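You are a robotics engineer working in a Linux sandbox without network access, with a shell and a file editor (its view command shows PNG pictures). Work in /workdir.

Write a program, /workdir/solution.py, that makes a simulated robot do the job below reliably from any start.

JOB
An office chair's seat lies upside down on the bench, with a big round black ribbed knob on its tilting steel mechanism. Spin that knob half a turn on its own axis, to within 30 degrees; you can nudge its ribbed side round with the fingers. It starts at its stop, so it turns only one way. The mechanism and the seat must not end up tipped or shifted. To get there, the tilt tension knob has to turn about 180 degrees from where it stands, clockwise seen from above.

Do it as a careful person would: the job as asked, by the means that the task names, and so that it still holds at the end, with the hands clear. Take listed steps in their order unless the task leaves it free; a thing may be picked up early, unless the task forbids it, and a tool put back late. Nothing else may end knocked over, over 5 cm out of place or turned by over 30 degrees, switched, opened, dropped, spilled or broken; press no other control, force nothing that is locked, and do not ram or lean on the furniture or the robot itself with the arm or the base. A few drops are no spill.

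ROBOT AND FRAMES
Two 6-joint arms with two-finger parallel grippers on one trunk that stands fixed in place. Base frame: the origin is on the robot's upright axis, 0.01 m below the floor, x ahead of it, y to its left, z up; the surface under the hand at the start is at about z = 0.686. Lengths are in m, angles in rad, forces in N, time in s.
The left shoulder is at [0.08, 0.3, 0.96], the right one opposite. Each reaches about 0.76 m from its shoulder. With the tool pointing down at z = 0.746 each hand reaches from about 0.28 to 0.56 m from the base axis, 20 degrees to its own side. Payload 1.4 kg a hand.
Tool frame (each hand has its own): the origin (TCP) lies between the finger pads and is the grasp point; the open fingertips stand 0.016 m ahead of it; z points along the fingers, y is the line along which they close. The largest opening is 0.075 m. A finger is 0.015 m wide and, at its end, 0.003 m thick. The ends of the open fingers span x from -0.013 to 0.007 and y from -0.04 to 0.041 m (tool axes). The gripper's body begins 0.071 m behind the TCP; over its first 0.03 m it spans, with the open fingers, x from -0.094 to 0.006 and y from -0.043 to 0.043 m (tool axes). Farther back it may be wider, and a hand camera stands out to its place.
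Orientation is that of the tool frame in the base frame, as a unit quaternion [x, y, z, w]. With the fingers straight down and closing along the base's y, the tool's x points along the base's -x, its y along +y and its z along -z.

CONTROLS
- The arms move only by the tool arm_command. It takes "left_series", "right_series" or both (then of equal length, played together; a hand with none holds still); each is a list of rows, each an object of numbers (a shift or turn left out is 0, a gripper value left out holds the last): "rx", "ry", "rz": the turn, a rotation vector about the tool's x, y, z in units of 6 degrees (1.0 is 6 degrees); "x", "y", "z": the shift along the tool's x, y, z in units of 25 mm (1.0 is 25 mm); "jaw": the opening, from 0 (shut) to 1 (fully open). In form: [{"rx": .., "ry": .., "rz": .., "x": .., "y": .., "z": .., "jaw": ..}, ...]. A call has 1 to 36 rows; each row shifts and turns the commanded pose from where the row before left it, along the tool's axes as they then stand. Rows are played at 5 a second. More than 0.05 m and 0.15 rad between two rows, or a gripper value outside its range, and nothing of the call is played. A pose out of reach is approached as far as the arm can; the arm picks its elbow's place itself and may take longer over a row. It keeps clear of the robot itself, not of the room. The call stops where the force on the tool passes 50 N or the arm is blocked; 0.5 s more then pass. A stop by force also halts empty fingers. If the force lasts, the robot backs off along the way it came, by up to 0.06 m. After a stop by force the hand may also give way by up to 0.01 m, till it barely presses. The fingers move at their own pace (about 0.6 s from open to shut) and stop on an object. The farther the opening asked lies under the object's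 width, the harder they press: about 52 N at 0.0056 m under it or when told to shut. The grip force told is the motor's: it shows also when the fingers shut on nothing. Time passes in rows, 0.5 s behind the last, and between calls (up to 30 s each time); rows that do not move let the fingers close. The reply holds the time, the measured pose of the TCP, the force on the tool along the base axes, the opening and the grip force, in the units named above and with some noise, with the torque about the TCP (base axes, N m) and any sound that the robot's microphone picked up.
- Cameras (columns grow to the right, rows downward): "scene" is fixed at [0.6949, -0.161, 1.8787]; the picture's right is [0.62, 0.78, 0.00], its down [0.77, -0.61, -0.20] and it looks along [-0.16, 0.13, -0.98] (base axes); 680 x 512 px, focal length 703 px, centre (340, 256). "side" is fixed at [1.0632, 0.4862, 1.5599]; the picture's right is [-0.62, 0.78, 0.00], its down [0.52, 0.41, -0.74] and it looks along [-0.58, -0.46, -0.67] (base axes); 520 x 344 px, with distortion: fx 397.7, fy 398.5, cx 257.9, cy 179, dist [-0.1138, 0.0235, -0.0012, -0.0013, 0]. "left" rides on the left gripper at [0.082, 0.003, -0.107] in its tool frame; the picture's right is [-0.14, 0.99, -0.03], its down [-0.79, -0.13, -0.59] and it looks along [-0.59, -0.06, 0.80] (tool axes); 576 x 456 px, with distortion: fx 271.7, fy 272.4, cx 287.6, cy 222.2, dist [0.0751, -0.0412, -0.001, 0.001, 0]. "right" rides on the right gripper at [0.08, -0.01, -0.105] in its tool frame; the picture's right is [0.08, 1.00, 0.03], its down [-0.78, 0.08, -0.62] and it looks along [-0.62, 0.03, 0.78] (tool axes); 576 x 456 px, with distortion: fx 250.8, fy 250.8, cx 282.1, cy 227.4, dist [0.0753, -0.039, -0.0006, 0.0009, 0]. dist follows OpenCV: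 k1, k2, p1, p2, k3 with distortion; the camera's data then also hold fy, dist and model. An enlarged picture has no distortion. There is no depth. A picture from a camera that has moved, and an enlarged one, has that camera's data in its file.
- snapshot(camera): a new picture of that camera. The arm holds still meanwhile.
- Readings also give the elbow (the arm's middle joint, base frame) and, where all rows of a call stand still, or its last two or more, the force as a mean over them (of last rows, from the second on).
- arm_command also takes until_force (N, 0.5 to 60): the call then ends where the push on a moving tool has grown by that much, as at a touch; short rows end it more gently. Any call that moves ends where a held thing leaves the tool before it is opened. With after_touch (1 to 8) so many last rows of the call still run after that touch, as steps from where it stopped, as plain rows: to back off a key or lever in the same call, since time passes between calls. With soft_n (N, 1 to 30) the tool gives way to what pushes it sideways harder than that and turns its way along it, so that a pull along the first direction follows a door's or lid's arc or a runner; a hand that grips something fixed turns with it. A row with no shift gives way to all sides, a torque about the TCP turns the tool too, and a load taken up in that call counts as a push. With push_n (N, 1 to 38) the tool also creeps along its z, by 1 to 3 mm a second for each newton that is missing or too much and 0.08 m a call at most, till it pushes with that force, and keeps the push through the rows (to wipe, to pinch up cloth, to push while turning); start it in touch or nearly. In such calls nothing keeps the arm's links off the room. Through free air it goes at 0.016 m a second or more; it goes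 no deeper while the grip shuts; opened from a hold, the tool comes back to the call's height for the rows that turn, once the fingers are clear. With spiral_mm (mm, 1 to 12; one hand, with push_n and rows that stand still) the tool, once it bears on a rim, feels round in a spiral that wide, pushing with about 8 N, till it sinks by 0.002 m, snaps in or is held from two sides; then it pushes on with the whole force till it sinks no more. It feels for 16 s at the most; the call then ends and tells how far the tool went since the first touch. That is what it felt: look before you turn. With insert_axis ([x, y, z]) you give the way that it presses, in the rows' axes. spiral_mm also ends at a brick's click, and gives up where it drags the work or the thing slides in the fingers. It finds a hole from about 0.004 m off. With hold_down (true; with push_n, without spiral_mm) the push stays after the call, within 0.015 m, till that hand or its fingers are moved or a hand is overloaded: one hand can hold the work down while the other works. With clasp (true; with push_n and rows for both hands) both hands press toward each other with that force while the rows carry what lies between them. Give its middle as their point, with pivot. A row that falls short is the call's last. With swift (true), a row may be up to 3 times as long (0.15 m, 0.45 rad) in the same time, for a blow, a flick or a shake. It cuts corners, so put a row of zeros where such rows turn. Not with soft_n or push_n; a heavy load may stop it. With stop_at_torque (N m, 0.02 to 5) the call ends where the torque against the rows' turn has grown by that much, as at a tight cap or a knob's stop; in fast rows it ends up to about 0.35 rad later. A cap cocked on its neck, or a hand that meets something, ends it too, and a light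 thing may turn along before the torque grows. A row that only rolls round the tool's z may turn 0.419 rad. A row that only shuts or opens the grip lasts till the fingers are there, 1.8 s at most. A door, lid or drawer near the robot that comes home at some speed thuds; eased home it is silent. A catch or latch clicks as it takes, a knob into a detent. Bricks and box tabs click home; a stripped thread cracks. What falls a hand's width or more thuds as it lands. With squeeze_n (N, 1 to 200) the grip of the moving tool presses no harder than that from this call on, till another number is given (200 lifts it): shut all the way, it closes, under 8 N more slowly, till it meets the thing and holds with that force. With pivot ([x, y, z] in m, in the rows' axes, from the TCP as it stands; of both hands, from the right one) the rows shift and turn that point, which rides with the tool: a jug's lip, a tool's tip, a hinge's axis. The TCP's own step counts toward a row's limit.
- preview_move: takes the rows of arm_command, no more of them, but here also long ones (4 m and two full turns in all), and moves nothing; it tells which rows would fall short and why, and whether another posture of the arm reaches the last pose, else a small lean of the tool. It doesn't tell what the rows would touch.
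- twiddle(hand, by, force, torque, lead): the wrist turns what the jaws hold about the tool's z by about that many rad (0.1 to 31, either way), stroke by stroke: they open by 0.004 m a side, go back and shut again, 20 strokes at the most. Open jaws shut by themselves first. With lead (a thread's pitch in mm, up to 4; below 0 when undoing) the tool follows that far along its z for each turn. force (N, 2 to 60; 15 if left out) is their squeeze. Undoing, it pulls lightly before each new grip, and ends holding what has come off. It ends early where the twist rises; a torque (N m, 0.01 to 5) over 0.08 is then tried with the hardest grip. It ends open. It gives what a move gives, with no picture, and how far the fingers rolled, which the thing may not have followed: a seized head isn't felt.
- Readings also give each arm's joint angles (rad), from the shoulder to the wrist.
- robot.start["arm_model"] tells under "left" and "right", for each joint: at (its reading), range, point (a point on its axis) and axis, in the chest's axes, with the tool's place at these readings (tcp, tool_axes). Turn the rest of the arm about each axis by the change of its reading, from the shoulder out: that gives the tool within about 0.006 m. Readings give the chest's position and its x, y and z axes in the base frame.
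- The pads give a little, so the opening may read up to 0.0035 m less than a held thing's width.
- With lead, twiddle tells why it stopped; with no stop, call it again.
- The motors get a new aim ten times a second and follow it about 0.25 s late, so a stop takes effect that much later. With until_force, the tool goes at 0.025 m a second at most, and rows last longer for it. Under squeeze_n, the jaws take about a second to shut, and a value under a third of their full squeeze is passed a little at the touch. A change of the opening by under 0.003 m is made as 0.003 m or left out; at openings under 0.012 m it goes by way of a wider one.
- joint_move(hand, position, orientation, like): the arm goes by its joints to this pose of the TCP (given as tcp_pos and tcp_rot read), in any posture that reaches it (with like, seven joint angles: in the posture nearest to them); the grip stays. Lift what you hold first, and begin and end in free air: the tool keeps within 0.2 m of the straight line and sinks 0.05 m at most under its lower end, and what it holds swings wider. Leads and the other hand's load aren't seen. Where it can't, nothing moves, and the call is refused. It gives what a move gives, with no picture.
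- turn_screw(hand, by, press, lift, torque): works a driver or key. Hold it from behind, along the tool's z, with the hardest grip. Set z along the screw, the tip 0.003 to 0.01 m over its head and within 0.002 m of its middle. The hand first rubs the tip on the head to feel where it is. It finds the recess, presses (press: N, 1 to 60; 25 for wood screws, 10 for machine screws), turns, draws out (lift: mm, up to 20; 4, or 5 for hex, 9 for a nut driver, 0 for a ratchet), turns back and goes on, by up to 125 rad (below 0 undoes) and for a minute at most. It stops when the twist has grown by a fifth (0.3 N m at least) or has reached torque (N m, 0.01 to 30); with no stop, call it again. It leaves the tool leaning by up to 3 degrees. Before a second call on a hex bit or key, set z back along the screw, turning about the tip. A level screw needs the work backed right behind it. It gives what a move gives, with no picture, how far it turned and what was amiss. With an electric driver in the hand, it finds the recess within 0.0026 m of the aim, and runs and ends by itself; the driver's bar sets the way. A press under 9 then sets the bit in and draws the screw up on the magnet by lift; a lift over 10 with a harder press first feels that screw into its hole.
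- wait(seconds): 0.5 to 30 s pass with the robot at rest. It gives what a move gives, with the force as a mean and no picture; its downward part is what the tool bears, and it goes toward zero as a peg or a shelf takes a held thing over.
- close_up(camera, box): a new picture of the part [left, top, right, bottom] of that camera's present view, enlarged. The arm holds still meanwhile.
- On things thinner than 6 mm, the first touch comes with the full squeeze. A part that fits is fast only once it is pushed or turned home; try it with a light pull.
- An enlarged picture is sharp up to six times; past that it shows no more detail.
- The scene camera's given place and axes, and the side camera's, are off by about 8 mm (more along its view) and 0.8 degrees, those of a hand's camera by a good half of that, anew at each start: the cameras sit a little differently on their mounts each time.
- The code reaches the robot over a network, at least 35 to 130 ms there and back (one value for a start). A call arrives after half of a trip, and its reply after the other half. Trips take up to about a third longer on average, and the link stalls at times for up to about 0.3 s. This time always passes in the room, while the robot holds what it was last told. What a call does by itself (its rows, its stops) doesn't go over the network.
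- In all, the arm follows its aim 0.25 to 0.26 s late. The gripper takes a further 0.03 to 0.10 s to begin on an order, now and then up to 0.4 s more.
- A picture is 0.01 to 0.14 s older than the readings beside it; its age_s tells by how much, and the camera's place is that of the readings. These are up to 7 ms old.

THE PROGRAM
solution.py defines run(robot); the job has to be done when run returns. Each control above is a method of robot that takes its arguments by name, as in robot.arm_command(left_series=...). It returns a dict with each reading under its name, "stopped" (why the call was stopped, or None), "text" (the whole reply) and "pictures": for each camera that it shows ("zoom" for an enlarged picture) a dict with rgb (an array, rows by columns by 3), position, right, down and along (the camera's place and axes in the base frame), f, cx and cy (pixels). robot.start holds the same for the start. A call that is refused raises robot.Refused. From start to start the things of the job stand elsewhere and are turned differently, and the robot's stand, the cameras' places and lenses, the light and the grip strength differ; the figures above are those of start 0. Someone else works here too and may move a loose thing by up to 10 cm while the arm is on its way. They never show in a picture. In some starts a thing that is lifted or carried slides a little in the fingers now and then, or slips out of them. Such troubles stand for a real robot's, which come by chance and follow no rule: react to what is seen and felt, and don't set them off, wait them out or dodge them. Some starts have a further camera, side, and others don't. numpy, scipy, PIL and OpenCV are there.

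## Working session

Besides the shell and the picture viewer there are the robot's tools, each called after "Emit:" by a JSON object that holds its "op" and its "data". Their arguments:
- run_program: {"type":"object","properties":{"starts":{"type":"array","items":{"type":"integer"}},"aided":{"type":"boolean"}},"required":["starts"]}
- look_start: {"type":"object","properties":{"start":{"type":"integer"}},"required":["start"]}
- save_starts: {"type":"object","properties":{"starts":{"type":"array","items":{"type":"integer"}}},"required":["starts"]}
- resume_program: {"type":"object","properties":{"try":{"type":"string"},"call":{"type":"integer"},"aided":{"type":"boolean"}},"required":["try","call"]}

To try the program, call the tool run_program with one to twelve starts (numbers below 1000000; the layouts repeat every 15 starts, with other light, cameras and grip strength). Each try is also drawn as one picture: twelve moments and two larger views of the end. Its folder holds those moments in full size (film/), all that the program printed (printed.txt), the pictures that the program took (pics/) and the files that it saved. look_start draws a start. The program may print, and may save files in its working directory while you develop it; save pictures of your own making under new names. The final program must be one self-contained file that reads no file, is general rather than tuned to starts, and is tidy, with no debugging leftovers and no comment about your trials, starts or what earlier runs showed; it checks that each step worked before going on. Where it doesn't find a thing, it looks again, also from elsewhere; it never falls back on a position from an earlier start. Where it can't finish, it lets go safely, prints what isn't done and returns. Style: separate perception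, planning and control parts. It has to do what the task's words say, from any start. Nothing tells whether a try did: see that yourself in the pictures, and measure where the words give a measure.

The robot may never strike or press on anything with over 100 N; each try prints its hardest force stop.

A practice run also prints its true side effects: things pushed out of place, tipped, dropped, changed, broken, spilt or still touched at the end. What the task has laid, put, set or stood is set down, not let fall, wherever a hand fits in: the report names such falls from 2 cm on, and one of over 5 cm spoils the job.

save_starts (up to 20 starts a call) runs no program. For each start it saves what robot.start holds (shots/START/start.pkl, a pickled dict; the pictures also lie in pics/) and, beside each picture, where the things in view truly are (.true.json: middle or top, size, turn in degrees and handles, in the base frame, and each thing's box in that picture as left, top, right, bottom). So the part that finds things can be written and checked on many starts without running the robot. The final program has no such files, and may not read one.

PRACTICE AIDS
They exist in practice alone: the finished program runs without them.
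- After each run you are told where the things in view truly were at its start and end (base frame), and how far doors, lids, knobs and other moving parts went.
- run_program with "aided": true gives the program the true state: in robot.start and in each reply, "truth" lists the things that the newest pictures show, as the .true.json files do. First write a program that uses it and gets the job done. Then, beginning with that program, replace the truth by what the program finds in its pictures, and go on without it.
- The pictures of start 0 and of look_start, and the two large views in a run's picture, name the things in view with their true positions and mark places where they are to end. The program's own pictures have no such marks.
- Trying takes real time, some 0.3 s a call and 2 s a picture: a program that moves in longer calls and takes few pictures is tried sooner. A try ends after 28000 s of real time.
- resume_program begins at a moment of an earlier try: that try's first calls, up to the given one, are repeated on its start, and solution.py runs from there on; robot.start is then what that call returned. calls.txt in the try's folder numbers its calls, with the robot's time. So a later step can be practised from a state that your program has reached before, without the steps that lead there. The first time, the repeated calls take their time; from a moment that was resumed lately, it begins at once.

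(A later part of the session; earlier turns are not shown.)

```bash
cd /workdir && ls && cat mk.sh && wc -l src/*.py && cat src/a_head.py src/d_ctrl.py
```

```text
a.png
b.png
c.png
dev.py
e2.py
e3.py
ed.py
exp_base.py
kin.py
lib.py
m0.png
m1.png
mk.sh
mont.py
ms.png
off.npy
pics
ribs.py
runs
shots
solution.py
src
start0
summ.py
summ2.py
t1.py
t10.py
t11.py
t12.py
t13.py
t14.py
t14.txt
t15.py
t2.py
t3.py
t4.py
t5.py
t6.py
t7.py
t8.py
t9.py
util.py
viz.py
cd /workdir
cat src/a_head.py src/b_perc.py src/c_plan.py src/d_ctrl.py src/e_job.py > lib.py
if [ "$1" = dev ]; then cat lib.py dev.py $2 > solution.py; else cp lib.py solution.py; fi
python3 -c "import solution"
  105 src/a_head.py
  287 src/b_perc.py
  189 src/c_plan.py
   91 src/d_ctrl.py
  206 src/e_job.py
  878 total
"""Turn the tilt tension knob of an upturned office chair half a turn clockwise.

The gas lift stands right beside the knob and the knob is out of reach from above, so one hand takes
its ribbed side from the side and works it round like a ratchet: grip, swing about the knob's axis,
let go, swing back. The hand's camera centres the fingers and counts the ribs that go by.

Lengths are in m and angles in rad; places are in the base frame unless said otherwise.
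"""
from dataclasses import dataclass, replace
from itertools import product
from typing import NamedTuple

import cv2
import numpy as np
from scipy.ndimage import gaussian_filter1d, maximum_filter
from scipy.spatial.transform import Rotation

DEG = np.pi / 180
UP = np.array([0.0, 0.0, 1.0])


class Failed(Exception):
    """A step of the job didn't work."""


class Stuck(Failed):
    """A step didn't work, and trying again could do harm."""


# ======================================================================================== geometry

def unit(v):
    return v / np.linalg.norm(v, axis=-1, keepdims=True)


def heading(angle):
    """Level unit vector(s) at this angle from the x axis."""
    return np.stack([np.cos(angle), np.sin(angle), np.zeros_like(angle)], axis=-1)


def bearing(v):
    return float(np.arctan2(v[1], v[0]))


def wrap(angle, period=2 * np.pi):
    return (angle + period / 2) % period - period / 2


def turn(rotvec):
    return cv2.Rodrigues(np.asarray(rotvec, float))[0]


def rotvec(matrix):
    return Rotation.from_matrix(matrix).as_rotvec()


class Pose(NamedTuple):
    pos: np.ndarray
    rot: np.ndarray

    def to(self, other):
        """The shift and the turn (six numbers, base axes) that lead to the other pose."""
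        return np.r_[other.pos - self.pos, rotvec(other.rot @ self.rot.T)]

    def moved(self, step):
        return Pose(self.pos + step[:3], turn(step[3:]) @ self.rot)


# The mechanism's shape at scale 1, in its own frame: the origin is in the knob, x points to the gas lift.
KNOB_RADIUS, OVER_RIBS = 0.0282, 0.0583
RIM_RADIUS, RIM_LEVEL = 0.0243, 0.0193
LIFT_OFFSET = 0.085
COLUMN_RADIUS, TUBE_RADIUS, CAP_RADIUS = 0.0135, 0.0245, 0.021
TUBE_FOOT, TUBE_TOP = 0.122, 0.332
PLATE_LEVEL = -0.077
PLATE_HALF = np.array([(-61, 0), (-61, 62), (-32, 62), (-18, 48), (100, 48), (125, 52), (145, 62), (158, 77),
                       (162, 90), (186, 88), (186, 65), (167, 38), (165, 0)]) / 1000
LEVER = np.linspace([0.05, -0.04, -0.050], [0.08, -0.20, -0.036], 9)
RIBS = 12
RIB_PITCH = 2 * np.pi / RIBS


@dataclass(frozen=True)
class Work:
    """Where the mechanism is and how big. lean is its seeming tilt, which is the arm's reading error."""
    knob: np.ndarray
    yaw: float
    scale: float
    lean: tuple = (0.0, 0.0, 0.0)

    @property
    def axes(self):
        return turn(self.lean) @ turn(self.yaw * UP)

    def to_base(self, points):
        return self.knob + self.scale * np.asarray(points) @ self.axes.T

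    def to_own(self, points):
        return (points - self.knob) @ self.axes / self.scale

    def at_height(self, height, eye):
        """The mechanism with its knob at another height that looks the same from the eye."""
        ratio = (height - eye[2]) / (self.knob[2] - eye[2])
        return replace(self, knob=eye + (self.knob - eye) * ratio, scale=self.scale * ratio)



# ========================================================================================= control

FRICTION = np.array([4, 15, 11, 8, 6, 5]) / 1000     # how far each joint trails its command


class Hand:
    """Moves one hand to poses in the base frame, making up for the soft joints, and takes its pictures."""

    def __init__(self, robot, side):
        self.robot, self.side = robot, side
        self.model = ArmModel(robot.start, side)
        self.reading = robot.start
        self.first_pose = self.pose
        self.first_view = View(robot.start["pictures"][side])
        self.aim = self.pose                # the commanded pose, which the rows go on from
        self.camera_offset = np.zeros(3)

    def read(self, name):
        return np.array(self.reading["%s_%s" % (self.side, name)], float)

    @property
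    def pose(self):
        return Pose(self.read("tcp_pos"), Rotation.from_quat(self.read("tcp_rot")).as_matrix())

    @property
    def joints(self):
        return self.read("joint angles")[self.model.used]

    def distance_to(self, pose):
        return np.linalg.norm(pose.pos - self.pose.pos)

    def _send(self, rows, **options):
        self.reading = self.robot.arm_command(**{self.side + "_series": rows}, **options)
        if self.reading["stopped"]:
            self.aim = self.pose
            raise Failed("the %s hand was stopped: %s" % (self.side, self.reading["stopped"]))

    def _beyond(self, start, goal):
        """The pose to command so that each joint, coming from the start, gets to the goal despite its friction."""
        first, last = self.model.inverse(start), self.model.inverse(goal)
        if first is None or last is None:
            return goal
        return self.model.forward(last + np.clip(3 * (last - first), -FRICTION, FRICTION))[0]

    def follow(self, poses, shift=0.008, twist=0.026):
        """Go through the poses, by at most this shift and twist a row."""
        rows, aims = [], [self.aim]
        for start, goal in zip([self.pose] + poses, poses):
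            step = aims[-1].to(self._beyond(start, goal))
            count = 1 + int(max(np.linalg.norm(step[:3]) / shift, np.linalg.norm(step[3:]) / twist))
            for _ in range(count):
                own = np.r_[step[:3] @ aims[-1].rot / 0.025, step[3:] @ aims[-1].rot / (6 * DEG)] / count
                rows.append(dict(zip(("x", "y", "z", "rx", "ry", "rz"), own.tolist())))
                aims.append(aims[-1].moved(step / count))
        for first in range(0, len(rows), 36):
            self._send(rows[first:first + 36])
            self.aim = aims[min(first + 36, len(rows))]
        if self.distance_to(poses[-1]) > 0.04:
            raise Failed("the %s hand didn't get where it was sent" % self.side)

    def travel(self, path):
        self.follow(path, shift=0.03, twist=0.12)

    def shut(self, force):
        """Shut the fingers; returns the width of what they hold."""
        self._send([{"jaw": 0.0}], squeeze_n=force)
        return float(self.read("opening"))

    def open(self):
        for _ in range(3):
            self._send([{"jaw": 1.0}])
            if self.read("opening") > 0.072:
                return
        raise Failed("the %s hand doesn't open" % self.side)

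    def snapshot(self):
        """A view from the hand's camera. The open fingers in it tell where the camera really sits."""
        picture = self.robot.snapshot(camera=self.side)["pictures"][self.side]
        score, offset = camera_offset(picture, self.pose, self.side)
        if score > GOOD_FINGERS:
            self.camera_offset = offset
        return View(picture, self.pose.rot @ self.camera_offset)

    def close_up(self, point, half):
        """An enlarged view of what lies within half of the point."""
        own = (point - self.pose.pos) @ self.pose.rot - self.camera_offset
        box = self.first_view.box_round(self.first_pose.pos + self.first_pose.rot @ own, half)
        picture = self.robot.close_up(camera=self.side, box=box)["pictures"]["zoom"]
        return View(picture, self.pose.rot @ self.camera_offset)
```

```bash
cd /workdir && cat src/e_job.py
```

```text
# ============================================================================================= job

GOAL = 180 * DEG
CLOSE_ENOUGH, ACCEPTED = 4 * DEG, 20 * DEG      # where the strokes end, and what passes once the hand is off
LIGHT_SQUEEZE, FIRM_SQUEEZE = 22, 40
ATTEMPTS, MOST_STROKES, MOST_SLIPS = 4, 30, 4


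class Job:
    """The steps of the job, and what is known so far."""

    def __init__(self, robot):
        self.robot = robot
        self.hands = [Hand(robot, side) for side in ("left", "right")]
        self.fixed_cameras = [camera for camera in ("scene", "side") if camera in robot.start["pictures"]]
        self.hand = None            # the hand at work
        self.obstacles = []         # the mechanism, in each place where it may be
        self.way_out = []           # the stances by which the hand backs off the knob
        self.sighting = self.work = self.grip = None
        self.phase = None           # of the ribs, when they were last counted
        self.turned = 0.0           # how far the knob had turned by then
        self.swung = 0.0            # how far the hand has swung with the knob since then

    def attempt(self):
        try:
            self.survey()
            self.locate()
            self.approach()
            self.ratchet()
            self.back_off()
            self.count_ribs()
            if abs(self.turned - GOAL) > ACCEPTED:
                raise Failed("the knob didn't stay at half a turn")
        finally:
            self.withdraw()

    def go(self, hand, goal):
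        other = next(one for one in self.hands if one is not hand)
        hand.travel(plan_path(hand.model, hand.joints, goal, self.obstacles, other.model.balls(other.joints)))

    def note(self, work):
        """Keep a new estimate. Its lean holds near the knob only, so paths are planned without it."""
        self.work, self.obstacles = work, [Work(work.knob, work.yaw, work.scale)]

    def sight(self, camera):
        """Look for the mechanism with a fixed camera."""
        if camera not in self.fixed_cameras:
            return None
        return find_from_above(camera, View(self.robot.snapshot(camera=camera)["pictures"][camera]))

    def sightings(self):
        """Look with the fixed cameras, then again with the arms out of the way, then with the hands' cameras."""
        yield from map(self.sight, self.fixed_cameras)
        for hand in self.hands:
            self.go(hand, plan_rest(hand.model))
        yield from map(self.sight, self.fixed_cameras)
        for hand in self.hands:
            yield find_from_above(hand.side, hand.snapshot())

    def survey(self):
        sighting = next(filter(None, self.sightings()), None)
        if sighting is None:
            raise Failed("no camera shows the mechanism")
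        self.sighting, self.obstacles = sighting, sighting.candidates(3)

    def locate(self):
        """Choose a hand and find the knob's height with its camera, from a safe distance."""
        plans = [(*plan_grip(hand.model, work), hand) for hand in self.hands for work in self.obstacles]
        grip, _, self.hand = max(plans, key=lambda plan: plan[1])
        self.hand.open()
        for lookout in LOOKOUTS:
            pose = plan_lookout(self.hand.model, self.obstacles, Stance(grip.azimuth, *lookout))
            if pose is None:
                continue
            self.go(self.hand, pose)
            self.sighting = self.sight(self.sighting.camera) or self.sighting     # it may have been moved meanwhile
            self.obstacles = self.sighting.candidates(3)
            work = find_from_lookout(self.hand.snapshot(), self.sighting)
            if work:
                self.note(work)
                return
        self.fixed_cameras.reverse()        # the next attempt begins with another view
        raise Failed("the hand's camera doesn't find the mechanism")

    def look(self):
        """Find the knob anew in a close-up, since the arm's reading errors change as it moves."""
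        for half, reach in [(0.075, 0.025), (0.11, 0.05)]:
            view = self.hand.close_up(self.work.knob, half)
            work = find_close(view, self.work, reach)
            if work:
                self.note(work)
                return view
        raise Failed("the knob isn't where it was")

    def line_up(self, stance, within=0.0045):
        """Correct the hand's place by its camera until it is at the stance; returns the last view."""
        view = self.look()
        for _ in range(3):
            if self.hand.distance_to(stance.pose(self.work)) < within:
                break
            self.hand.follow([stance.pose(self.work)])
            view = self.look()
        if self.hand.distance_to(stance.pose(self.work)) > 3 * within:
            raise Failed("the hand can't be lined up with the knob")
        return view

    def plan(self):
        self.grip, room = plan_grip(self.hand.model, self.work)
        if room <= 0:
            raise Failed("there is no room to turn the knob")
        return plan_way_in(self.hand.model, self.work, self.grip)

    def approach(self):
        """Bring the open fingers round the knob, step by step."""
        self.go(self.hand, self.plan()[0].pose(self.work))
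        self.look()
        outermost, *nearer = self.plan()
        self.way_out = [outermost]
        for stance in nearer:
            self.hand.follow([stance.pose(self.work)])
            self.line_up(stance, within=0.003 + 0.1 * stance.back)
            self.way_out.insert(0, stance)
        self.hand.follow([self.grip.pose(self.work)])
        self.count_ribs(self.line_up(self.grip))

    def count_ribs(self, view=None):
        """Add what the knob has turned since the last count, and return that."""
        phase = rib_phase(view or self.look(), self.work)
        if phase is None:
            phase = rib_phase(self.hand.close_up(self.work.knob, 0.045), self.work)
        if phase is None:
            raise Failed("the knob's ribs don't show")
        gain = 0.0 if self.phase is None else self.swung / 2 + wrap(self.phase - phase - self.swung / 2, RIB_PITCH)
        self.phase, self.turned, self.swung = phase, self.turned + gain, 0.0
        return gain

    def stroke(self, angle, squeeze):
        """Grip the knob, swing clockwise, let go and swing back; returns how far the knob followed."""
        scale = self.hand.shut(squeeze) / OVER_RIBS
        if abs(scale / self.work.scale - 1) > 0.15:
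            raise Failed("the fingers didn't shut on the knob")
        swing = self.grip.swing(self.work, angle)
        self.swung += angle
        self.hand.follow(swing[1:])
        self.hand.open()
        self.hand.follow(swing[-2::-1])
        self.work = replace(self.work, scale=0.7 * self.work.scale + 0.3 * scale)
        return self.count_ribs(self.line_up(self.grip))

    def ratchet(self):
        """Work the knob round to the goal, with a firmer grip once the fingers have slipped."""
        squeeze, slips = LIGHT_SQUEEZE, 0
        for _ in range(MOST_STROKES):
            if self.turned > GOAL - CLOSE_ENOUGH:
                return
            angle = min(STROKE, GOAL - self.turned + CLOSE_ENOUGH / 2)
            slips = slips + 1 if self.stroke(angle, squeeze) < angle / 2 else 0
            if slips == MOST_SLIPS:
                break
            if slips:
                squeeze = (squeeze + FIRM_SQUEEZE) / 2
        raise Stuck("the knob doesn't follow the fingers")

    def back_off(self):
        if self.way_out:
            self.hand.open()
            self.hand.follow([stance.pose(self.work) for stance in self.way_out])
            self.way_out = []

    def withdraw(self):
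        """Let go and bring the hand to rest, from wherever it is."""
        if self.hand:
            try:
                self.back_off()
                self.go(self.hand, plan_rest(self.hand.model))
            except (Failed, self.robot.Refused) as trouble:
                raise Stuck("the %s hand isn't at rest: %s" % (self.hand.side, trouble)) from trouble
            self.hand = None

    def check_in_place(self):
        """Tell whether the mechanism lies as it did before the hand went to it."""
        after = self.sight(self.sighting.camera)
        if after is None:
            return "No fixed camera shows whether the mechanism stayed in place."
        old, new = (seen.work.at_height(self.work.knob[2], seen.eye) for seen in (self.sighting, after))
        shift, twist = np.linalg.norm(new.knob - old.knob), abs(wrap(new.yaw - old.yaw))
        if shift > 0.008 or twist > 4 * DEG:
            return "Not as asked: the mechanism has moved by %.0f mm and %.0f degrees." % (1000 * shift, twist / DEG)
        return "The mechanism stayed in place."


def run(robot):
    job = Job(robot)
    for attempt in range(1, ATTEMPTS + 1):
        try:
            job.attempt()
        except (Failed, robot.Refused) as trouble:
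            print("Attempt %d ended: %s." % (attempt, trouble))
            if isinstance(trouble, Stuck):
                break
        else:
            print("The knob is turned by %.0f degrees clockwise." % (job.turned / DEG), job.check_in_place())
            return
    print("Not finished: the knob is turned by %.0f of %.0f degrees." % (job.turned / DEG, GOAL / DEG))
```

```bash
cd /workdir && cat src/b_perc.py
```

```text
# ====================================================================================== perception

LOWEST, MIDDLE, HIGHEST = 0.74, 0.86, 0.98     # the heights at which the knob is sought
SMALLEST, LARGEST = 0.85, 1.22                 # the scales at which it is sought
GOOD_FAR, GOOD_LOOKOUT, GOOD_CLOSE, GOOD_FINGERS, GOOD_RIBS = 0.32, 0.27, 0.34, 0.35, 0.3   # least scores


class View:
    """A picture with its camera; shift corrects the camera's place."""

    def __init__(self, picture, shift=0.0):
        self.picture = picture
        self.eye = np.array(picture["position"], float) + shift
        self.axes = np.array([picture["right"], picture["down"], picture["along"]], float)
        self.image = np.sqrt(np.asarray(picture["rgb"], np.float32) / 255)
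        self.size = self.image.shape[1::-1]

    def project(self, points):
        data = self.picture
        local = (points - self.eye) @ self.axes.T
        depth = np.maximum(local[..., 2], 1e-3)
        x, y = local[..., 0] / depth, local[..., 1] / depth
        k1, k2, p1, p2, k3 = data.get("dist", np.zeros(5))
        r2 = np.minimum(x * x + y * y, 2.5)
        gain = 1 + r2 * (k1 + r2 * (k2 + r2 * k3)) + 2 * (p1 * y + p2 * x)
        return np.stack([data["cx"] + data["f"] * (x * gain + p2 * r2),
                         data["cy"] + data.get("fy", data["f"]) * (y * gain + p1 * r2)], axis=-1)

    def pixels_per_metre(self, point):
        return self.picture["f"] / max((point - self.eye) @ self.axes[2], 0.02)

    def box_round(self, point, half):
        """The part of the picture that shows what lies within half of the point."""
        middle, reach = self.project(point), half * self.pixels_per_metre(point)
        box = np.clip(np.r_[middle - reach, middle + reach], 0, self.size * 2).astype(int)
        if min(box[2:] - box[:2]) < 0.5 * reach:
            raise Failed("the mechanism is out of the camera's view")
        return box.tolist()


def sample(image, pixels):
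    pixels = np.clip(pixels, -1e4, 1e4).astype(np.float32)
    return cv2.remap(image, pixels[..., 0], pixels[..., 1], cv2.INTER_LINEAR)


def edge_field(image, blur, soft=0.012):
    """For each pixel, cosine and sine of twice the edge normal's angle, times a strength below 1."""
    smooth = cv2.GaussianBlur(image, (0, 0), blur)
    gx, gy = (cv2.Sobel(smooth, cv2.CV_32F, *order, scale=blur / 8) for order in ((1, 0), (0, 1)))
    xx, xy, yy = (gx * gx).mean(axis=2), (gx * gy).mean(axis=2), (gy * gy).mean(axis=2)
    size = np.sqrt(xx + yy) + 1e-6
    return np.dstack([xx - yy, 2 * xy]) / (size * (size + soft))[..., None]


def agreement(field, pixels, normals):
    """How well the edges at each row of pixels run across that row's normal, from -1 to 1."""
    nx, ny = normals.T
    return np.einsum("ijk,ki->ij", sample(field, pixels), [nx * nx - ny * ny, 2 * nx * ny])


def pieces(corners, spacing):
    """A polyline as short pieces, shaped (piece, end, xyz)."""
    corners = np.asarray(corners, float)
    runs = [np.linspace(a, b, 2 + int(np.linalg.norm(b - a) / spacing)) for a, b in zip(corners, corners[1:])]
    return np.vstack([np.stack([run[:-1], run[1:]], axis=1) for run in runs])


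def in_picture(view, outline):
    """The middles and the normals of an outline's pieces, in pixels."""
    ends = view.project(outline)
    return ends.mean(axis=1), unit((ends[:, 1] - ends[:, 0])[:, ::-1] * [1, -1] + 1e-9)


def behind_cylinder(points, eye, x, radius, foot, top):
    """Which points an upright cylinder hides from the eye."""
    start, ray = points[:, :2] - [x, 0], eye - points
    square = (ray[:, :2] ** 2).sum(axis=1)
    middle = -(start * ray[:, :2]).sum(axis=1) / square
    inside = middle ** 2 - ((start ** 2).sum(axis=1) - radius ** 2) / square
    passage = np.maximum(middle + np.sqrt(np.maximum(inside, 0)) * [[-1], [1]], 0)
    heights = points[:, 2] + passage * ray[:, 2]
    return (passage[1] > passage[0]) & (heights.max(axis=0) > foot) & (heights.min(axis=0) < top)


def mechanism_outline(eye, with_plate):
    """The edges of the mechanism that show from the eye, all in its own frame."""
    def ring(x, radius, level, whole=False):
        angles = bearing(eye - [x, 0, 0]) + (np.linspace(-np.pi, np.pi, 41) if whole else np.linspace(-1.3, 1.3, 17))
        return pieces([x, 0, level] + radius * heading(angles), 1)

    def flanks(x, profile, spacing):
        radii, levels = np.array(profile).T
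        toward = eye - [x, 0, 0]
        aside = np.arccos(min(radii.max() / np.hypot(*toward[:2]), 1))
        return np.vstack([pieces([x, 0, 0] + np.outer(radii, heading(bearing(toward) + sign * aside))
                                 + np.outer(levels, UP), spacing) for sign in (-1, 1)])

    from_above = unit(eye)[2] > 0.45
    parts = [ring(0, RIM_RADIUS, RIM_LEVEL, from_above), ring(0, 0.0287, -0.0147), ring(0, 0.0298, -0.0365),
             ring(LIFT_OFFSET, TUBE_RADIUS, TUBE_FOOT),
             flanks(0, [(KNOB_RADIUS, 0.0125), (KNOB_RADIUS, -0.0123)], 0.002),
             flanks(LIFT_OFFSET, [(COLUMN_RADIUS, 0.0), (COLUMN_RADIUS, TUBE_FOOT)], 0.006),
             flanks(LIFT_OFFSET, [(TUBE_RADIUS, TUBE_FOOT), (TUBE_RADIUS, TUBE_TOP - 0.03)], 0.012)]
    if from_above:
        parts += [ring(0, 0.0076, 0.022, True), ring(0, 0.018, 0.022, True),
                  ring(LIFT_OFFSET, CAP_RADIUS, TUBE_TOP, True)]
    else:
        parts += [ring(0, 0.0268, -0.021), ring(0, 0.0257, -0.031),
                  flanks(0, [(RIM_RADIUS, RIM_LEVEL), (KNOB_RADIUS, 0.0125)], 0.0015),
                  flanks(0, [(0.0287, -0.0147), (0.0287, -0.0185), (0.0268, -0.021)], 0.001),
                  flanks(0, [(0.0257, -0.031), (0.0257, -0.0355)], 0.0015)]
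    if with_plate:
        parts += [pieces(np.c_[PLATE_HALF * [1, sign], np.full(len(PLATE_HALF), PLATE_LEVEL)], 0.007)
                  for sign in (-1, 1)]
    outline = np.vstack(parts)
    solids = [(0, 0.0235, -0.021, 0.018), (LIFT_OFFSET, 0.012, PLATE_LEVEL, TUBE_FOOT),
              (LIFT_OFFSET, 0.023, TUBE_FOOT, TUBE_TOP - 0.005)]
    return outline[~np.any([behind_cylinder(outline.mean(axis=1), eye, *solid) for solid in solids], axis=0)]


def finger_outline(side):
    """The edges of the open fingers as their own camera sees them, in the tool frame."""
    finger = [[(6, 40.5, -53.5), (6, 37.4, 15), (6, 39.3, 14.5), (6, 44.3, -12.5), (6, 59, -48), (6, 60.3, -54),
               (6, 60.3, -61.5)], [(-3, 37.4, 15), (-55, 39.9, -40)]]
    bases = [[(6, 41, -61.5), (6, 60, -61.5)], [(6, -5, -63.3), (6, -41, -63.3)], [(6, -31, -68), (6, -59, -68)]]
    lines = finger + [np.multiply(line, [1, -1, 1]) for line in finger] + bases
    mirror = [1, 1 if side == "right" else -1, 1]
    return np.vstack([pieces(np.multiply(line, mirror) / 1000, 0.002) for line in lines])


def best_shift(field, view, outline, reach, step):
    """The shift of the outline in the picture that puts it best on edges: its score and its pixels."""
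    middles, normals = in_picture(view, outline)
    offsets = step * np.arange(-round(reach / step), round(reach / step) + 1)
    shifts = np.array(list(product(offsets, offsets)))
    scores = agreement(field, middles[:, None] + shifts, normals).mean(axis=0)
    return scores.max(), shifts[scores.argmax()]


def snap(field, view, outline_at, spread, widths):
    """Draw an outline onto the edges near it, from ever less far off (widths, in pixels).

    outline_at gives the outline for a vector of changes whose likely sizes are spread.
    Returns the changes and how well each piece then lies on an edge (NaN outside the picture).
    """
    spread = np.asarray(spread, float)
    change = np.zeros(len(spread))
    for width in np.repeat(widths, 4):
        middles, normals = in_picture(view, outline_at(change * spread))
        slopes = np.column_stack([((in_picture(view, outline_at((change + nudge) * spread))[0] - middles)
                                   * normals).sum(axis=1) / 0.01 for nudge in 0.01 * np.eye(len(spread))])
        offsets = np.linspace(-2, 2, 41) * width
        pull = np.maximum(agreement(field, middles[:, None] + offsets[:, None] * normals[:, None], normals), 0)
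        pull = pull ** 3 * np.exp(-0.5 * (offsets / width) ** 2)
        weights = pull.max(axis=1) / (pull.max(axis=1) + 0.05) / width ** 2
        change += np.linalg.solve(slopes.T @ (slopes * weights[:, None]) + np.eye(len(spread)),
                                  slopes.T @ (weights * offsets[pull.argmax(axis=1)]) - change)
    middles, normals = in_picture(view, outline_at(change * spread))
    shown = ((middles > 0) & (middles < view.size)).all(axis=1)
    return change * spread, np.where(shown, agreement(field, middles[:, None], normals)[:, 0], np.nan)


class Fit(NamedTuple):
    score: float
    work: Work

    def if_over(self, least):
        return self.work if self.score > least else None


def fit_mechanism(view, guesses, reach, grain, spread, with_plate):
    """Fit the mechanism's outline to the picture, starting within reach of one of the guesses.

    grain is the size of detail that the search goes by; spread tells how far the place, the yaw and
    the lean may then change.
    """
    density = view.pixels_per_metre(np.mean([guess.knob for guess in guesses], axis=0))
    cell = max(grain * density, 1.0)
    fine = edge_field(view.image, max(0.3 * cell, 0.8))
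    coarse = cv2.GaussianBlur(fine, (0, 0), 0.7 * cell)

    def shifted(work):
        outline = work.to_base(mechanism_outline(work.to_own(view.eye), with_plate))
        score, shift = best_shift(coarse, view, outline, reach * density, cell)
        return Fit(score, replace(work, knob=work.knob + shift @ view.axes[:2] / view.pixels_per_metre(work.knob)))

    def snapped(work):
        def changed(by):
            return Work(work.knob + by[:3], work.yaw + by[3], work.scale, tuple(work.lean + np.r_[by[4:], 0]))

        outline = mechanism_outline(work.to_own(view.eye), with_plate)
        change, support = snap(fine, view, lambda by: changed(by).to_base(outline),
                               np.repeat(spread, [3, 1, 2]), cell * np.array([2, 1, 0.5]))
        return Fit(np.nansum(support) / max(np.isfinite(support).sum(), len(support) / 2), changed(change))

    rough = sorted(map(shifted, guesses), key=lambda fit: -fit.score)
    return max((snapped(fit.work) for fit in rough[:4]), key=lambda fit: fit.score)


def level_circles(view, count=12):
    """Centres and radii of the clearest level circles within the arms' reach, taken at middle height."""
    cell = 0.001
    x, y = np.meshgrid(np.arange(0.15, 1.05, cell), np.arange(-0.6, 0.6, cell))
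    field = edge_field(sample(view.image, view.project(np.dstack([x, y, np.full_like(x, MIDDLE)]))), 1.5)
    radii = np.arange(0.019, 0.042, 0.001)
    around = np.add.outer(1j * np.arange(-45, 46), np.arange(-45, 46))
    scores = []
    for radius in radii:
        ring = np.exp(-0.5 * (np.abs(around) - radius / cell) ** 2)
        kernel = ring * np.exp(2j * np.angle(around)) / ring.sum()
        scores.append(cv2.filter2D(field[..., 0], -1, kernel.real) + cv2.filter2D(field[..., 1], -1, kernel.imag))
    best, which = np.max(scores, axis=0), np.argmax(scores, axis=0)
    peaks = sorted(map(tuple, np.argwhere((best == maximum_filter(best, 21)) & (best > 0.1))), key=lambda at: -best[at])
    return [(np.array([x[at], y[at], MIDDLE]), radii[which[at]]) for at in peaks[:count]]


class Sighting(NamedTuple):
    """The mechanism as one far view shows it, which leaves its distance open."""
    camera: str
    eye: np.ndarray
    work: Work

    def candidates(self, count):
        """Mechanisms of likely height and size that all look the same in that view."""
        ends = self.eye[2] + (self.work.knob[2] - self.eye[2]) * np.array([LARGEST, SMALLEST]) / self.work.scale
        return [self.work.at_height(z, self.eye) for z in np.linspace(*np.clip(ends, LOWEST, HIGHEST), count)]


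def find_from_above(camera, view):
    """Find the mechanism by the round top of its knob or gas lift and the outline that goes with it."""
    guesses = []
    marks = [(RIM_RADIUS, [0, 0, RIM_LEVEL]), (CAP_RADIUS, [LIFT_OFFSET, 0, TUBE_TOP])]
    for (centre, seen), (radius, place), yaw in product(level_circles(view), marks, np.arange(0, 360, 5) * DEG):
        work = Work(centre, yaw, seen / radius)
        work = replace(work, knob=2 * centre - work.to_base(place)).at_height(MIDDLE, view.eye)
        if 0.75 < work.scale < 1.35:
            guesses.append(work)
    work = fit_mechanism(view, guesses, 0.003, 0.003, (0.03, 0.1, 1e-4), True).if_over(GOOD_FAR) if guesses else None
    return Sighting(camera, view.eye, work) if work else None


def find_from_lookout(view, sighting):
    """Find the mechanism along a sighting's line of sight, which tells its height and so its size."""
    ahead = heading(bearing(sighting.work.knob - view.eye))
    guesses = [replace(work, lean=tuple(ahead * roll * DEG))
               for work, roll in product(sighting.candidates(17), (-4, 0, 4))]
    work = fit_mechanism(view, guesses, 0.05, 0.003, (0.015, 0.06, 0.06), True).if_over(GOOD_LOOKOUT)
    return replace(work, scale=sighting.work.at_height(work.knob[2], sighting.eye).scale) if work else None


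def find_close(view, work, reach):
    """Find the knob, within reach of where it is expected, in a close-up from the side."""
    ahead = unit(work.knob - view.eye)
    guesses = [replace(work, knob=work.knob + ahead * farther) for farther in np.linspace(-0.8, 0.8, 5) * reach]
    return fit_mechanism(view, guesses, reach, 0.001, (0.01, 0.02, 0.03), False).if_over(GOOD_CLOSE)


def camera_offset(picture, pose, side):
    """How far the hand's camera is from its given place (tool axes), by where it sees the fingers."""
    view = View(picture)
    outline = pose.pos + finger_outline(side) @ pose.rot.T
    field = edge_field(view.image, 0.9)
    coarse = cv2.GaussianBlur(field, (0, 0), 1.5)
    density = view.pixels_per_metre(outline.mean(axis=(0, 1)))
    fits = []
    for depth in np.arange(-0.016, 0.017, 0.004):
        _, pixels = best_shift(coarse, view, outline + depth * view.axes[2], 0.012 * density, 2)
        rough = np.r_[pixels / density, depth] @ view.axes
        fine, support = snap(field, view, lambda by: outline + rough + by, [0.005] * 3, [3, 1.5, 1])
        fits.append((np.nanmean(support), -(rough + fine) @ pose.rot))
    return max(fits, key=lambda fit: fit[0])


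def rib_phase(view, work):
    """The ribs' azimuth on the mechanism, up to their pitch, or None if they don't show clearly."""
    step = 0.25 * DEG
    angles = bearing(work.to_own(view.eye)) + np.arange(-60 * DEG, 60 * DEG, step)
    side = (KNOB_RADIUS - 0.001) * heading(angles) + np.linspace(-0.012, 0.010, 80)[:, None, None] * UP
    profile = np.log(sample(view.image, view.project(work.to_base(side))).mean(axis=(0, 2)) + 0.02)
    bend = np.gradient(gaussian_filter1d(profile, 0.7 * DEG / step, order=1))
    relief = gaussian_filter1d(np.sqrt(np.abs(bend)), 1 * DEG / step)
    window = np.hanning(len(angles))
    relief -= np.average(relief, weights=window)
    wave = np.average(relief * np.exp(1j * RIBS * angles), weights=window)
    clarity = abs(wave) / np.sqrt(np.average(relief ** 2, weights=window) / 2 + 1e-12)
    return np.angle(wave) / RIBS if clarity > GOOD_RIBS else None
```

```bash
cd /workdir && cat src/c_plan.py dev.py summ2.py t9.py; ls runs runs/013*
```

```text
# ======================================================================================== planning

STROKE = 17.5 * DEG       # less than the ribs' pitch, so that counting them is unambiguous
AZIMUTH_STEP = 2.5 * DEG
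PITCHES = np.array([20, 24, 28, 32]) * DEG
LOOKOUTS = [(45 * DEG, 0.16, 0.14), (40 * DEG, 0.20, 0.17), (55 * DEG, 0.13, 0.18)]     # pitch, back, lift
WAY_OUT = [(0.033, 0.0), (0.06, 0.005), (0.10, 0.03)]                                   # back, lift


class ArmModel:
    """Kinematics and outline of one arm."""

    def __init__(self, start, side):
        model = start["arm_model"][side]
        chest, origin = np.array(start["chest axes"]), np.array(start["chest position"])
        self.side = side
        self.used = [i for i, (low, high) in enumerate(model["range"]) if high > low]
        self.rest = np.array(model["at"])[self.used]
        self.low, self.high = np.array(model["range"])[self.used].T
        self.points = np.array(model["point"])[self.used] @ chest + origin
        self.axes = unit(np.array(model["axis"])[self.used] @ chest)
        self.tool = Pose(np.array(model["tcp"]) @ chest + origin,
                         turn(rotvec((np.array(model["tool_axes"]) @ chest).T)))
        picture = start["pictures"][side]
        camera = np.array(picture["position"]) - 0.0125 * np.array(picture["along"])
        self.hand_balls = self._hand_balls((camera - self.tool.pos) @ self.tool.rot)

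    @staticmethod
    def _hand_balls(camera):
        """Balls (x, y, z, radius; tool frame) that outline the open hand and its camera."""
        balls = [(*camera, 0.015)] + [(-0.044, 0, z, 0.035) for z in (-0.11, -0.15, -0.185)]
        for z, back, y in [(0.016, -0.003, 0.041), (-0.012, -0.029, 0.049), (-0.04, -0.055, 0.058),
                           (-0.055, -0.094, 0.063), (-0.071, -0.094, 0.063), (-0.087, -0.094, 0.043)]:
            balls += [(x, sign * y, z, 0) for x in np.linspace(0.006, back, 6) for sign in (-1, 1)]
        return np.array(balls)

    def forward(self, joints):
        """The tool's pose, and a point and the direction of each joint's axis."""
        rot, shift, points, axes = np.eye(3), np.zeros(3), [], []
        for point, axis, angle in zip(self.points, self.axes, joints - self.rest):
            points.append(rot @ point + shift)
            axes.append(rot @ axis)
            rot = rot @ turn(axis * angle)
            shift = points[-1] - rot @ point
        return Pose(rot @ self.tool.pos + shift, rot @ self.tool.rot), np.array(points), np.array(axes)

    def inverse(self, goal):
        """Joint angles for this pose in the arm's usual posture, or None."""
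        joints = self.rest
        for _ in range(30):
            pose, points, axes = self.forward(joints)
            error = pose.to(goal) * [1, 1, 1, 0.2, 0.2, 0.2]
            if np.linalg.norm(error) < 2e-4:
                return joints
            jacobian = np.vstack([np.cross(axes, pose.pos - points).T, 0.2 * axes.T])
            step = jacobian.T @ np.linalg.solve(jacobian @ jacobian.T + 1e-4 * np.eye(6), error)
            joints = np.clip(joints + step * min(1, 0.3 / np.abs(step).max()), self.low, self.high)
        return None

    def balls(self, joints):
        """Centres and radii of balls that outline the arm and the hand."""
        pose, (_, shoulder, elbow, wrist, neck, _), _ = self.forward(joints)
        links = np.vstack([(shoulder + elbow) / 2, np.linspace(elbow, wrist, 7), neck])
        return (np.vstack([pose.pos + self.hand_balls[:, :3] @ pose.rot.T, links]),
                np.r_[self.hand_balls[:, 3], np.full(len(links), 0.06)])

    def slack(self, joints):
        """About how far the tool can go before the arm is stretched out or a joint is at its end."""
        _, (_, shoulder, elbow, wrist, *_), _ = self.forward(joints)
        length = np.linalg.norm
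        reach = length(elbow - shoulder) + length(wrist - elbow) - length(wrist - shoulder)
        return min(1.5 * reach, 0.1 * np.minimum(joints - self.low, self.high - joints).min())


def clearance(arm, joints, work):
    """The arm's least distance from the gas lift, the lever and the seat."""
    centres, radii = arm.balls(joints)
    own = work.to_own(centres)
    off_axis = np.hypot(own[:, 0] - LIFT_OFFSET, own[:, 1])

    def from_cylinder(radius, foot, top):
        beyond = np.maximum(foot - own[:, 2], own[:, 2] - top)
        return np.maximum(off_axis - radius, beyond)

    gaps = [from_cylinder(COLUMN_RADIUS, PLATE_LEVEL, TUBE_FOOT),
            from_cylinder(TUBE_RADIUS, TUBE_FOOT, TUBE_TOP),
            np.linalg.norm(own[:, None] - LEVER, axis=2).min(axis=1) - 0.012,
            own[:, 2] - PLATE_LEVEL - 0.003]
    return float((np.min(gaps, axis=0) * work.scale - radii).min())


class Stance(NamedTuple):
    """How the hand faces the knob: from this azimuth, pitched down, so far back and up, with level jaws."""
    azimuth: float
    pitch: float
    back: float = 0.003
    lift: float = 0.0

    def pose(self, work):
        lean, out = turn(work.lean), heading(self.azimuth)
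        along = -out * np.cos(self.pitch) - UP * np.sin(self.pitch)
        across = np.cross(out, UP)
        return Pose(work.knob + lean @ (self.back * out + self.lift * UP),
                    lean @ np.column_stack([np.cross(across, along), across, along]))

    def swing(self, work, angle):
        """Poses from this one on, clockwise about the knob's axis."""
        return [self._replace(azimuth=self.azimuth - part).pose(work) for part in np.linspace(0, angle, 5)]


def room_at(arm, pose, works):
    """The smaller of the pose's clearance and the arm's slack there; below 0 if it is out of reach."""
    joints = arm.inverse(pose)
    if joints is None:
        return -1.0
    return min([arm.slack(joints)] + [clearance(arm, joints, work) for work in works])


def azimuths_for(arm, work, step):
    return bearing(arm.points[0] - work.knob) + np.arange(-80 * DEG, 80 * DEG, step)


def plan_grip(arm, work):
    """The grip whose stroke has the most room between the gas lift and the end of the arm's reach, and that room."""
    azimuths = azimuths_for(arm, work, AZIMUTH_STEP)
    span = round(STROKE / AZIMUTH_STEP)
    grips = {}
    for pitch in PITCHES:
        room = [room_at(arm, Stance(azimuth, pitch).pose(work), [work]) for azimuth in azimuths]
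        grips.update({Stance(azimuths[i], pitch): min(room[i - span:i + 1]) for i in range(span, len(room))})
    best = max(grips, key=lambda grip: grips[grip] - 0.002 * abs(grip.azimuth - azimuths.mean()))
    return best, grips[best]


def plan_way_in(arm, work, grip):
    """Stances that lead up to the grip, bent aside where the straight way has little room."""
    way = [grip]
    for back, lift in WAY_OUT:
        merits = {}
        for aside in AZIMUTH_STEP * np.arange(-4, 5):
            stance = Stance(way[0].azimuth + aside, grip.pitch, back, lift)
            merits[stance] = min(room_at(arm, stance.pose(work), [work]), 0.02) - 0.03 * abs(aside)
        way.insert(0, max(merits, key=merits.get))
    return way[:-1]


def plan_lookout(arm, works, wanted):
    """The pose nearest to the wanted stance that is well clear of all these mechanisms, or None."""
    middle = works[len(works) // 2]
    azimuths = sorted(azimuths_for(arm, middle, 5 * DEG), key=lambda azimuth: abs(wrap(azimuth - wanted.azimuth)))
    poses = (wanted._replace(azimuth=azimuth).pose(middle) for azimuth in azimuths)
    return next((pose for pose in poses if room_at(arm, pose, works) > 0.03), None)


def plan_rest(arm):
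    """A pose high before the arm's own shoulder, out of the way, from which its camera overlooks the bench."""
    place = arm.points[0] + [0.26, 0, 0.13]
    return Stance(bearing(place - [0.6, 0, 0]), 65 * DEG, 0.0).pose(Work(place, 0.0, 1.0))


def plan_path(arm, joints, goal, works, other_arm):
    """Poses that lead to the goal clear of the work and of the other arm's balls."""
    end = arm.inverse(goal)
    if end is None:
        raise Failed("the %s arm can't reach the pose it needs" % arm.side)

    def room(at):
        centres, radii = arm.balls(at)
        apart = np.linalg.norm(centres[:, None] - other_arm[0], axis=2) - radii[:, None] - other_arm[1]
        return min([apart.min()] + [clearance(arm, at, work) for work in works])

    def drawn_in(pose, back, lift):
        inward = heading(bearing(arm.points[0] - pose.pos))
        return arm.inverse(Pose(pose.pos + back * inward + lift * UP, pose.rot))

    def through(stops):
        return np.vstack([np.linspace(a, b, 2 + int(np.abs(b - a).max() / 0.07))[1:]
                          for a, b in zip(stops, stops[1:])])

    detours = [[], [np.r_[end[0], joints[1:]]], [arm.inverse(plan_rest(arm))]]
    detours += [[drawn_in(pose, back, lift) for pose in (arm.forward(joints)[0], goal)]
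                for back, lift in [(0, 0.06), (0.06, 0.06), (0.06, 0), (0.12, 0.03)]]
    ways = [through([joints, *stops, end]) for stops in detours if all(stop is not None for stop in stops)]
    ample = min(0.04, 0.9 * room(joints), 0.9 * room(end))
    rooms = [min(ample, *map(room, way)) for way in ways]
    if max(rooms) < min(0.015, room(joints) - 0.005):
        raise Failed("there is no clear way for the %s arm" % arm.side)
    return [arm.forward(at)[0] for at in ways[np.argmax(rooms)]]


import pickle, traceback
np.set_printoptions(precision=1, suppress=True, linewidth=220, sign=' ', floatmode='fixed')
_log = []
_calls = []
def L(*a): _log.append(' '.join(str(x) for x in a))
class _Spy:
    def __init__(s, r):
        s.r = r; s.start = r.start; s.Refused = r.Refused; s.t0 = {}
        s.truth(r.start)
    def truth(s, rep):
        out = ''
        for x in rep.get('truth') or []:
            s.t0.setdefault(x['name'], x); o = s.t0[x['name']]
            if x['name'] == 'tilt tension knob':
                out += ' KNOB %s d%s' % (x.get('now'), (np.array(x['pivot']) - o['pivot']) * 1e3)
            elif x['name'] == 'gas lift':
                out += ' LIFT d%s' % ((np.array(x['centre']) - o['centre']) * 1e3)
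        return out
    def __getattr__(s, name):
        def call(**kw):
            rep = getattr(s.r, name)(**kw)
            if name == 'arm_command':
                side = 'left' if 'left_series' in kw else 'right'; rows = kw[side + '_series']
                h = [h for h in _job[0].hands if h.side == side][0]
                P = Pose(np.array(rep[side + '_tcp_pos']), Rotation.from_quat(rep[side + '_tcp_rot']).as_matrix())
                aim = h.aim
                for r in rows:
                    aim = Pose(aim.pos + aim.rot @ [.025 * r.get(k, 0) for k in 'xyz'], aim.rot @ turn([6 * DEG * r.get('r' + k, 0) for k in 'xyz']))
                e = P.to(aim)
                L('t%.0f' % rep['clock'], 'rows', len(rows), 'jaw' if 'jaw' in rows[-1] else '   ', 'lag', e[:3] * 1e3, e[3:] / DEG, 'F', np.array(rep[side + '_contact_force']),
                  'Tz', rep[side + '_torque'][2], 'open %.1f' % (rep[side + '_opening'] * 1e3), rep[side + '_grip_force'], rep['stopped'] or '', s.truth(rep))
                _calls.append(dict(kind='arm', aim=tuple(aim), pose=tuple(P), rep={k: v for k, v in rep.items() if k != 'pictures'}))
            return rep
        return call
_job = []
_init = Job.__init__
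def _ji(self, robot): _job.append(self); _init(self, robot)
Job.__init__ = _ji
_fm = fit_mechanism
def fit_mechanism(view, guesses, reach, grain, spread, plate):
    fit = _fm(view, guesses, reach, grain, spread, plate); j = _job[0]; w = fit.work; extra = ''
    name = 'close' if not plate else 'above' if reach < .01 else 'lookout'
    if name == 'close':
        P = j.hand.pose; out = -heading(bearing(P.rot[:, 2])); d = (P.pos - w.knob) @ turn(w.lean)
        extra = 'TCP back/side/up %s' % (np.array([d @ out, d @ np.cross(out, UP), d[2]]) * 1e3)
        _calls.append(dict(kind='fit', pose=tuple(P), work=(w.knob, w.yaw, w.scale, w.lean), eye=view.eye, score=fit.score))
    L('   ', name, '%.2f' % fit.score, w.knob * 1e3, 'yaw %.1f s %.3f' % (w.yaw / DEG % 360, w.scale), np.array(w.lean[:2]) / DEG, extra)
    return fit
_rp = rib_phase
def rib_phase(view, work):
    global GOOD_RIBS
    r = _rp(view, work); keep = GOOD_RIBS; lo, hi = 0, 1
    for _ in range(6):
        GOOD_RIBS = (lo + hi) / 2
        if _rp(view, work) is None: hi = GOOD_RIBS
        else: lo = GOOD_RIBS
    GOOD_RIBS = keep
    L('    ribs %s clarity %.2f (before: %.1f)' % (r and round(r / DEG, 1), lo, _job[0].turned / DEG)); return r
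_co = camera_offset
def camera_offset(*a):
    r = _co(*a); L('    camoff %.2f' % r[0], r[1] * 1e3); return r
_ps = plan_grip
def plan_grip(arm, work):
    r = _ps(arm, work); L('    grip', arm.side, 'room %.1f az %.1f pitch %.0f' % (r[1] * 1e3, r[0].azimuth / DEG % 360, r[0].pitch / DEG)); return r
_run = run
def run(robot):
    try:
        _run(_Spy(robot))
    except Exception:
        L(traceback.format_exc()); print(traceback.format_exc()[-300:])
    open('log.txt', 'w').write('\n'.join(_log) + '\n')
    pickle.dump((_calls, {k: v for k, v in robot.start.items()}), open('calls.pkl', 'wb'))
from lib import *
import pickle,sys,glob,re
np.set_printoptions(precision=1,suppress=True,linewidth=200)
for d in sorted(sum([glob.glob(a) for a in sys.argv[1:]],[]),key=lambda d:int(d.split('start')[1])):
    try: calls,start=pickle.load(open(d+'/calls.pkl','rb'))
    except Exception: print(d,'-');continue
    log=open(d+'/log.txt').read()
    arms=[c for c in calls if c['kind']=='arm'];fits=[c for c in calls if c['kind']=='fit']
    if not fits: print(d,'no fits');continue
    side='left' if np.linalg.norm(arms[0]['pose'][0]-arms[0]['rep']['left_tcp_pos'])<1e-6 else 'right'
    t={x['name']:x for x in start.get('truth',[])};s=t['gas lift']['size'][2]/.174 if t else np.nan
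    held=[c['rep'] for p,c in zip(arms,arms[1:]) if c['rep'][side+'_opening']<.072 and p['rep'][side+'_opening']<.072]
    if not held: print(d,'no strokes');continue
    op=np.array([r[side+'_opening'] for r in held])*1e3;tz=np.array([r[side+'_torque'][2] for r in held]);F=np.array([np.linalg.norm(r[side+'_contact_force']) for r in held])
    gf=np.mean([r[side+'_grip_force'] for r in held])
    E=np.array([[float(x) for x in m.split()] for m in re.findall(r'back/side/up \[(.*?)\]',log)]);E=E[E[:,0]<18]
    cl=[float(x) for x in re.findall(r'clarity (\S+)',log)]
    print(d[5:].ljust(13),'n%d calls%d'%(len(held),len(arms)),'open/s %.1f±%.1f'%(op.mean()/s,op.std()/s),'grip %.0f Tz %.2f/%.2f F %.0f'%(gf,tz.mean(),tz.max(),F.max()),'s %.3f>%.3f'%(fits[0]['work'][2]/s,fits[-1]['work'][2]/s),
          'err',E.mean(0),np.abs(E-[3,0,0]).max(0),'look',re.findall(r'lookout (\S+)',log),'close %.2f ribs %.2f'%(min(f['score'] for f in fits),min(cl)))
from lib import *
import pickle,sys
np.set_printoptions(precision=1,suppress=True,linewidth=200,formatter={'float':lambda x:'%5.0f'%x})
def series(run):
    calls,start=pickle.load(open(f'runs/{run}/calls.pkl','rb'))
    arms=[c for c in calls if c['kind']=='arm']
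    side='left' if np.linalg.norm(arms[0]['pose'][0]-arms[0]['rep']['left_tcp_pos'])<1e-6 else 'right'
    m=ArmModel(start,side);m.low=m.low-.1;m.high=m.high+.1;out=[]
    for c in arms:
        qa=m.inverse(Pose(*c['aim']));qm=m.inverse(Pose(*c['pose']));qr=np.array(c['rep'][side+'_joint angles'])[m.used]
        out.append((c['rep']['clock'],qa,qm,qr,c['rep'][side+'_opening'],c))
    return m,out
if __name__=='__main__':
    m,S=series(sys.argv[1]);print(m.low*1e3,m.high*1e3)
    for p,c in list(zip(S,S[1:]))[int(sys.argv[2]):int(sys.argv[3])]:
        print('%5.1f'%(c[0]-p[0]),'dcmd',(c[1]-p[1])*1e3,'dq',(c[2]-p[2])*1e3,'lag',(c[1]-c[2])*1e3,'%2.0f'%(c[4]*1e3))
    print(S[10][3]*1e3,(S[10][3]-S[10][2])*1e3); print(S[10][5]['rep']['text'])
runs:
002_start0
003_start0
004_start0
005_start0
009_start1
009_start2
009_start3
009_start5
009_start54
009_start7
010_start3
011_start0
011_start1
011_start11
011_start13
011_start14
011_start2
011_start4
011_start5
011_start6
011_start7
011_start8
011_start9
012_start9
013_start0
013_start10
013_start11
013_start12
013_start13
013_start9

runs/013_start0:
calls.pkl
calls.txt
film
film.png
log.txt
pics
printed.txt
solution.py

runs/013_start10:
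calls.pkl
calls.txt
film
film.png
log.txt
pics
printed.txt
solution.py

runs/013_start11:
calls.pkl
calls.txt
film
film.png
log.txt
pics
printed.txt
solution.py

runs/013_start12:
calls.pkl
calls.txt
film
film.png
log.txt
pics
printed.txt
solution.py

runs/013_start13:
calls.pkl
calls.txt
film
film.png
log.txt
pics
printed.txt
solution.py

runs/013_start9:
calls.pkl
calls.txt
film
film.png
log.txt
pics
printed.txt
solution.py
```

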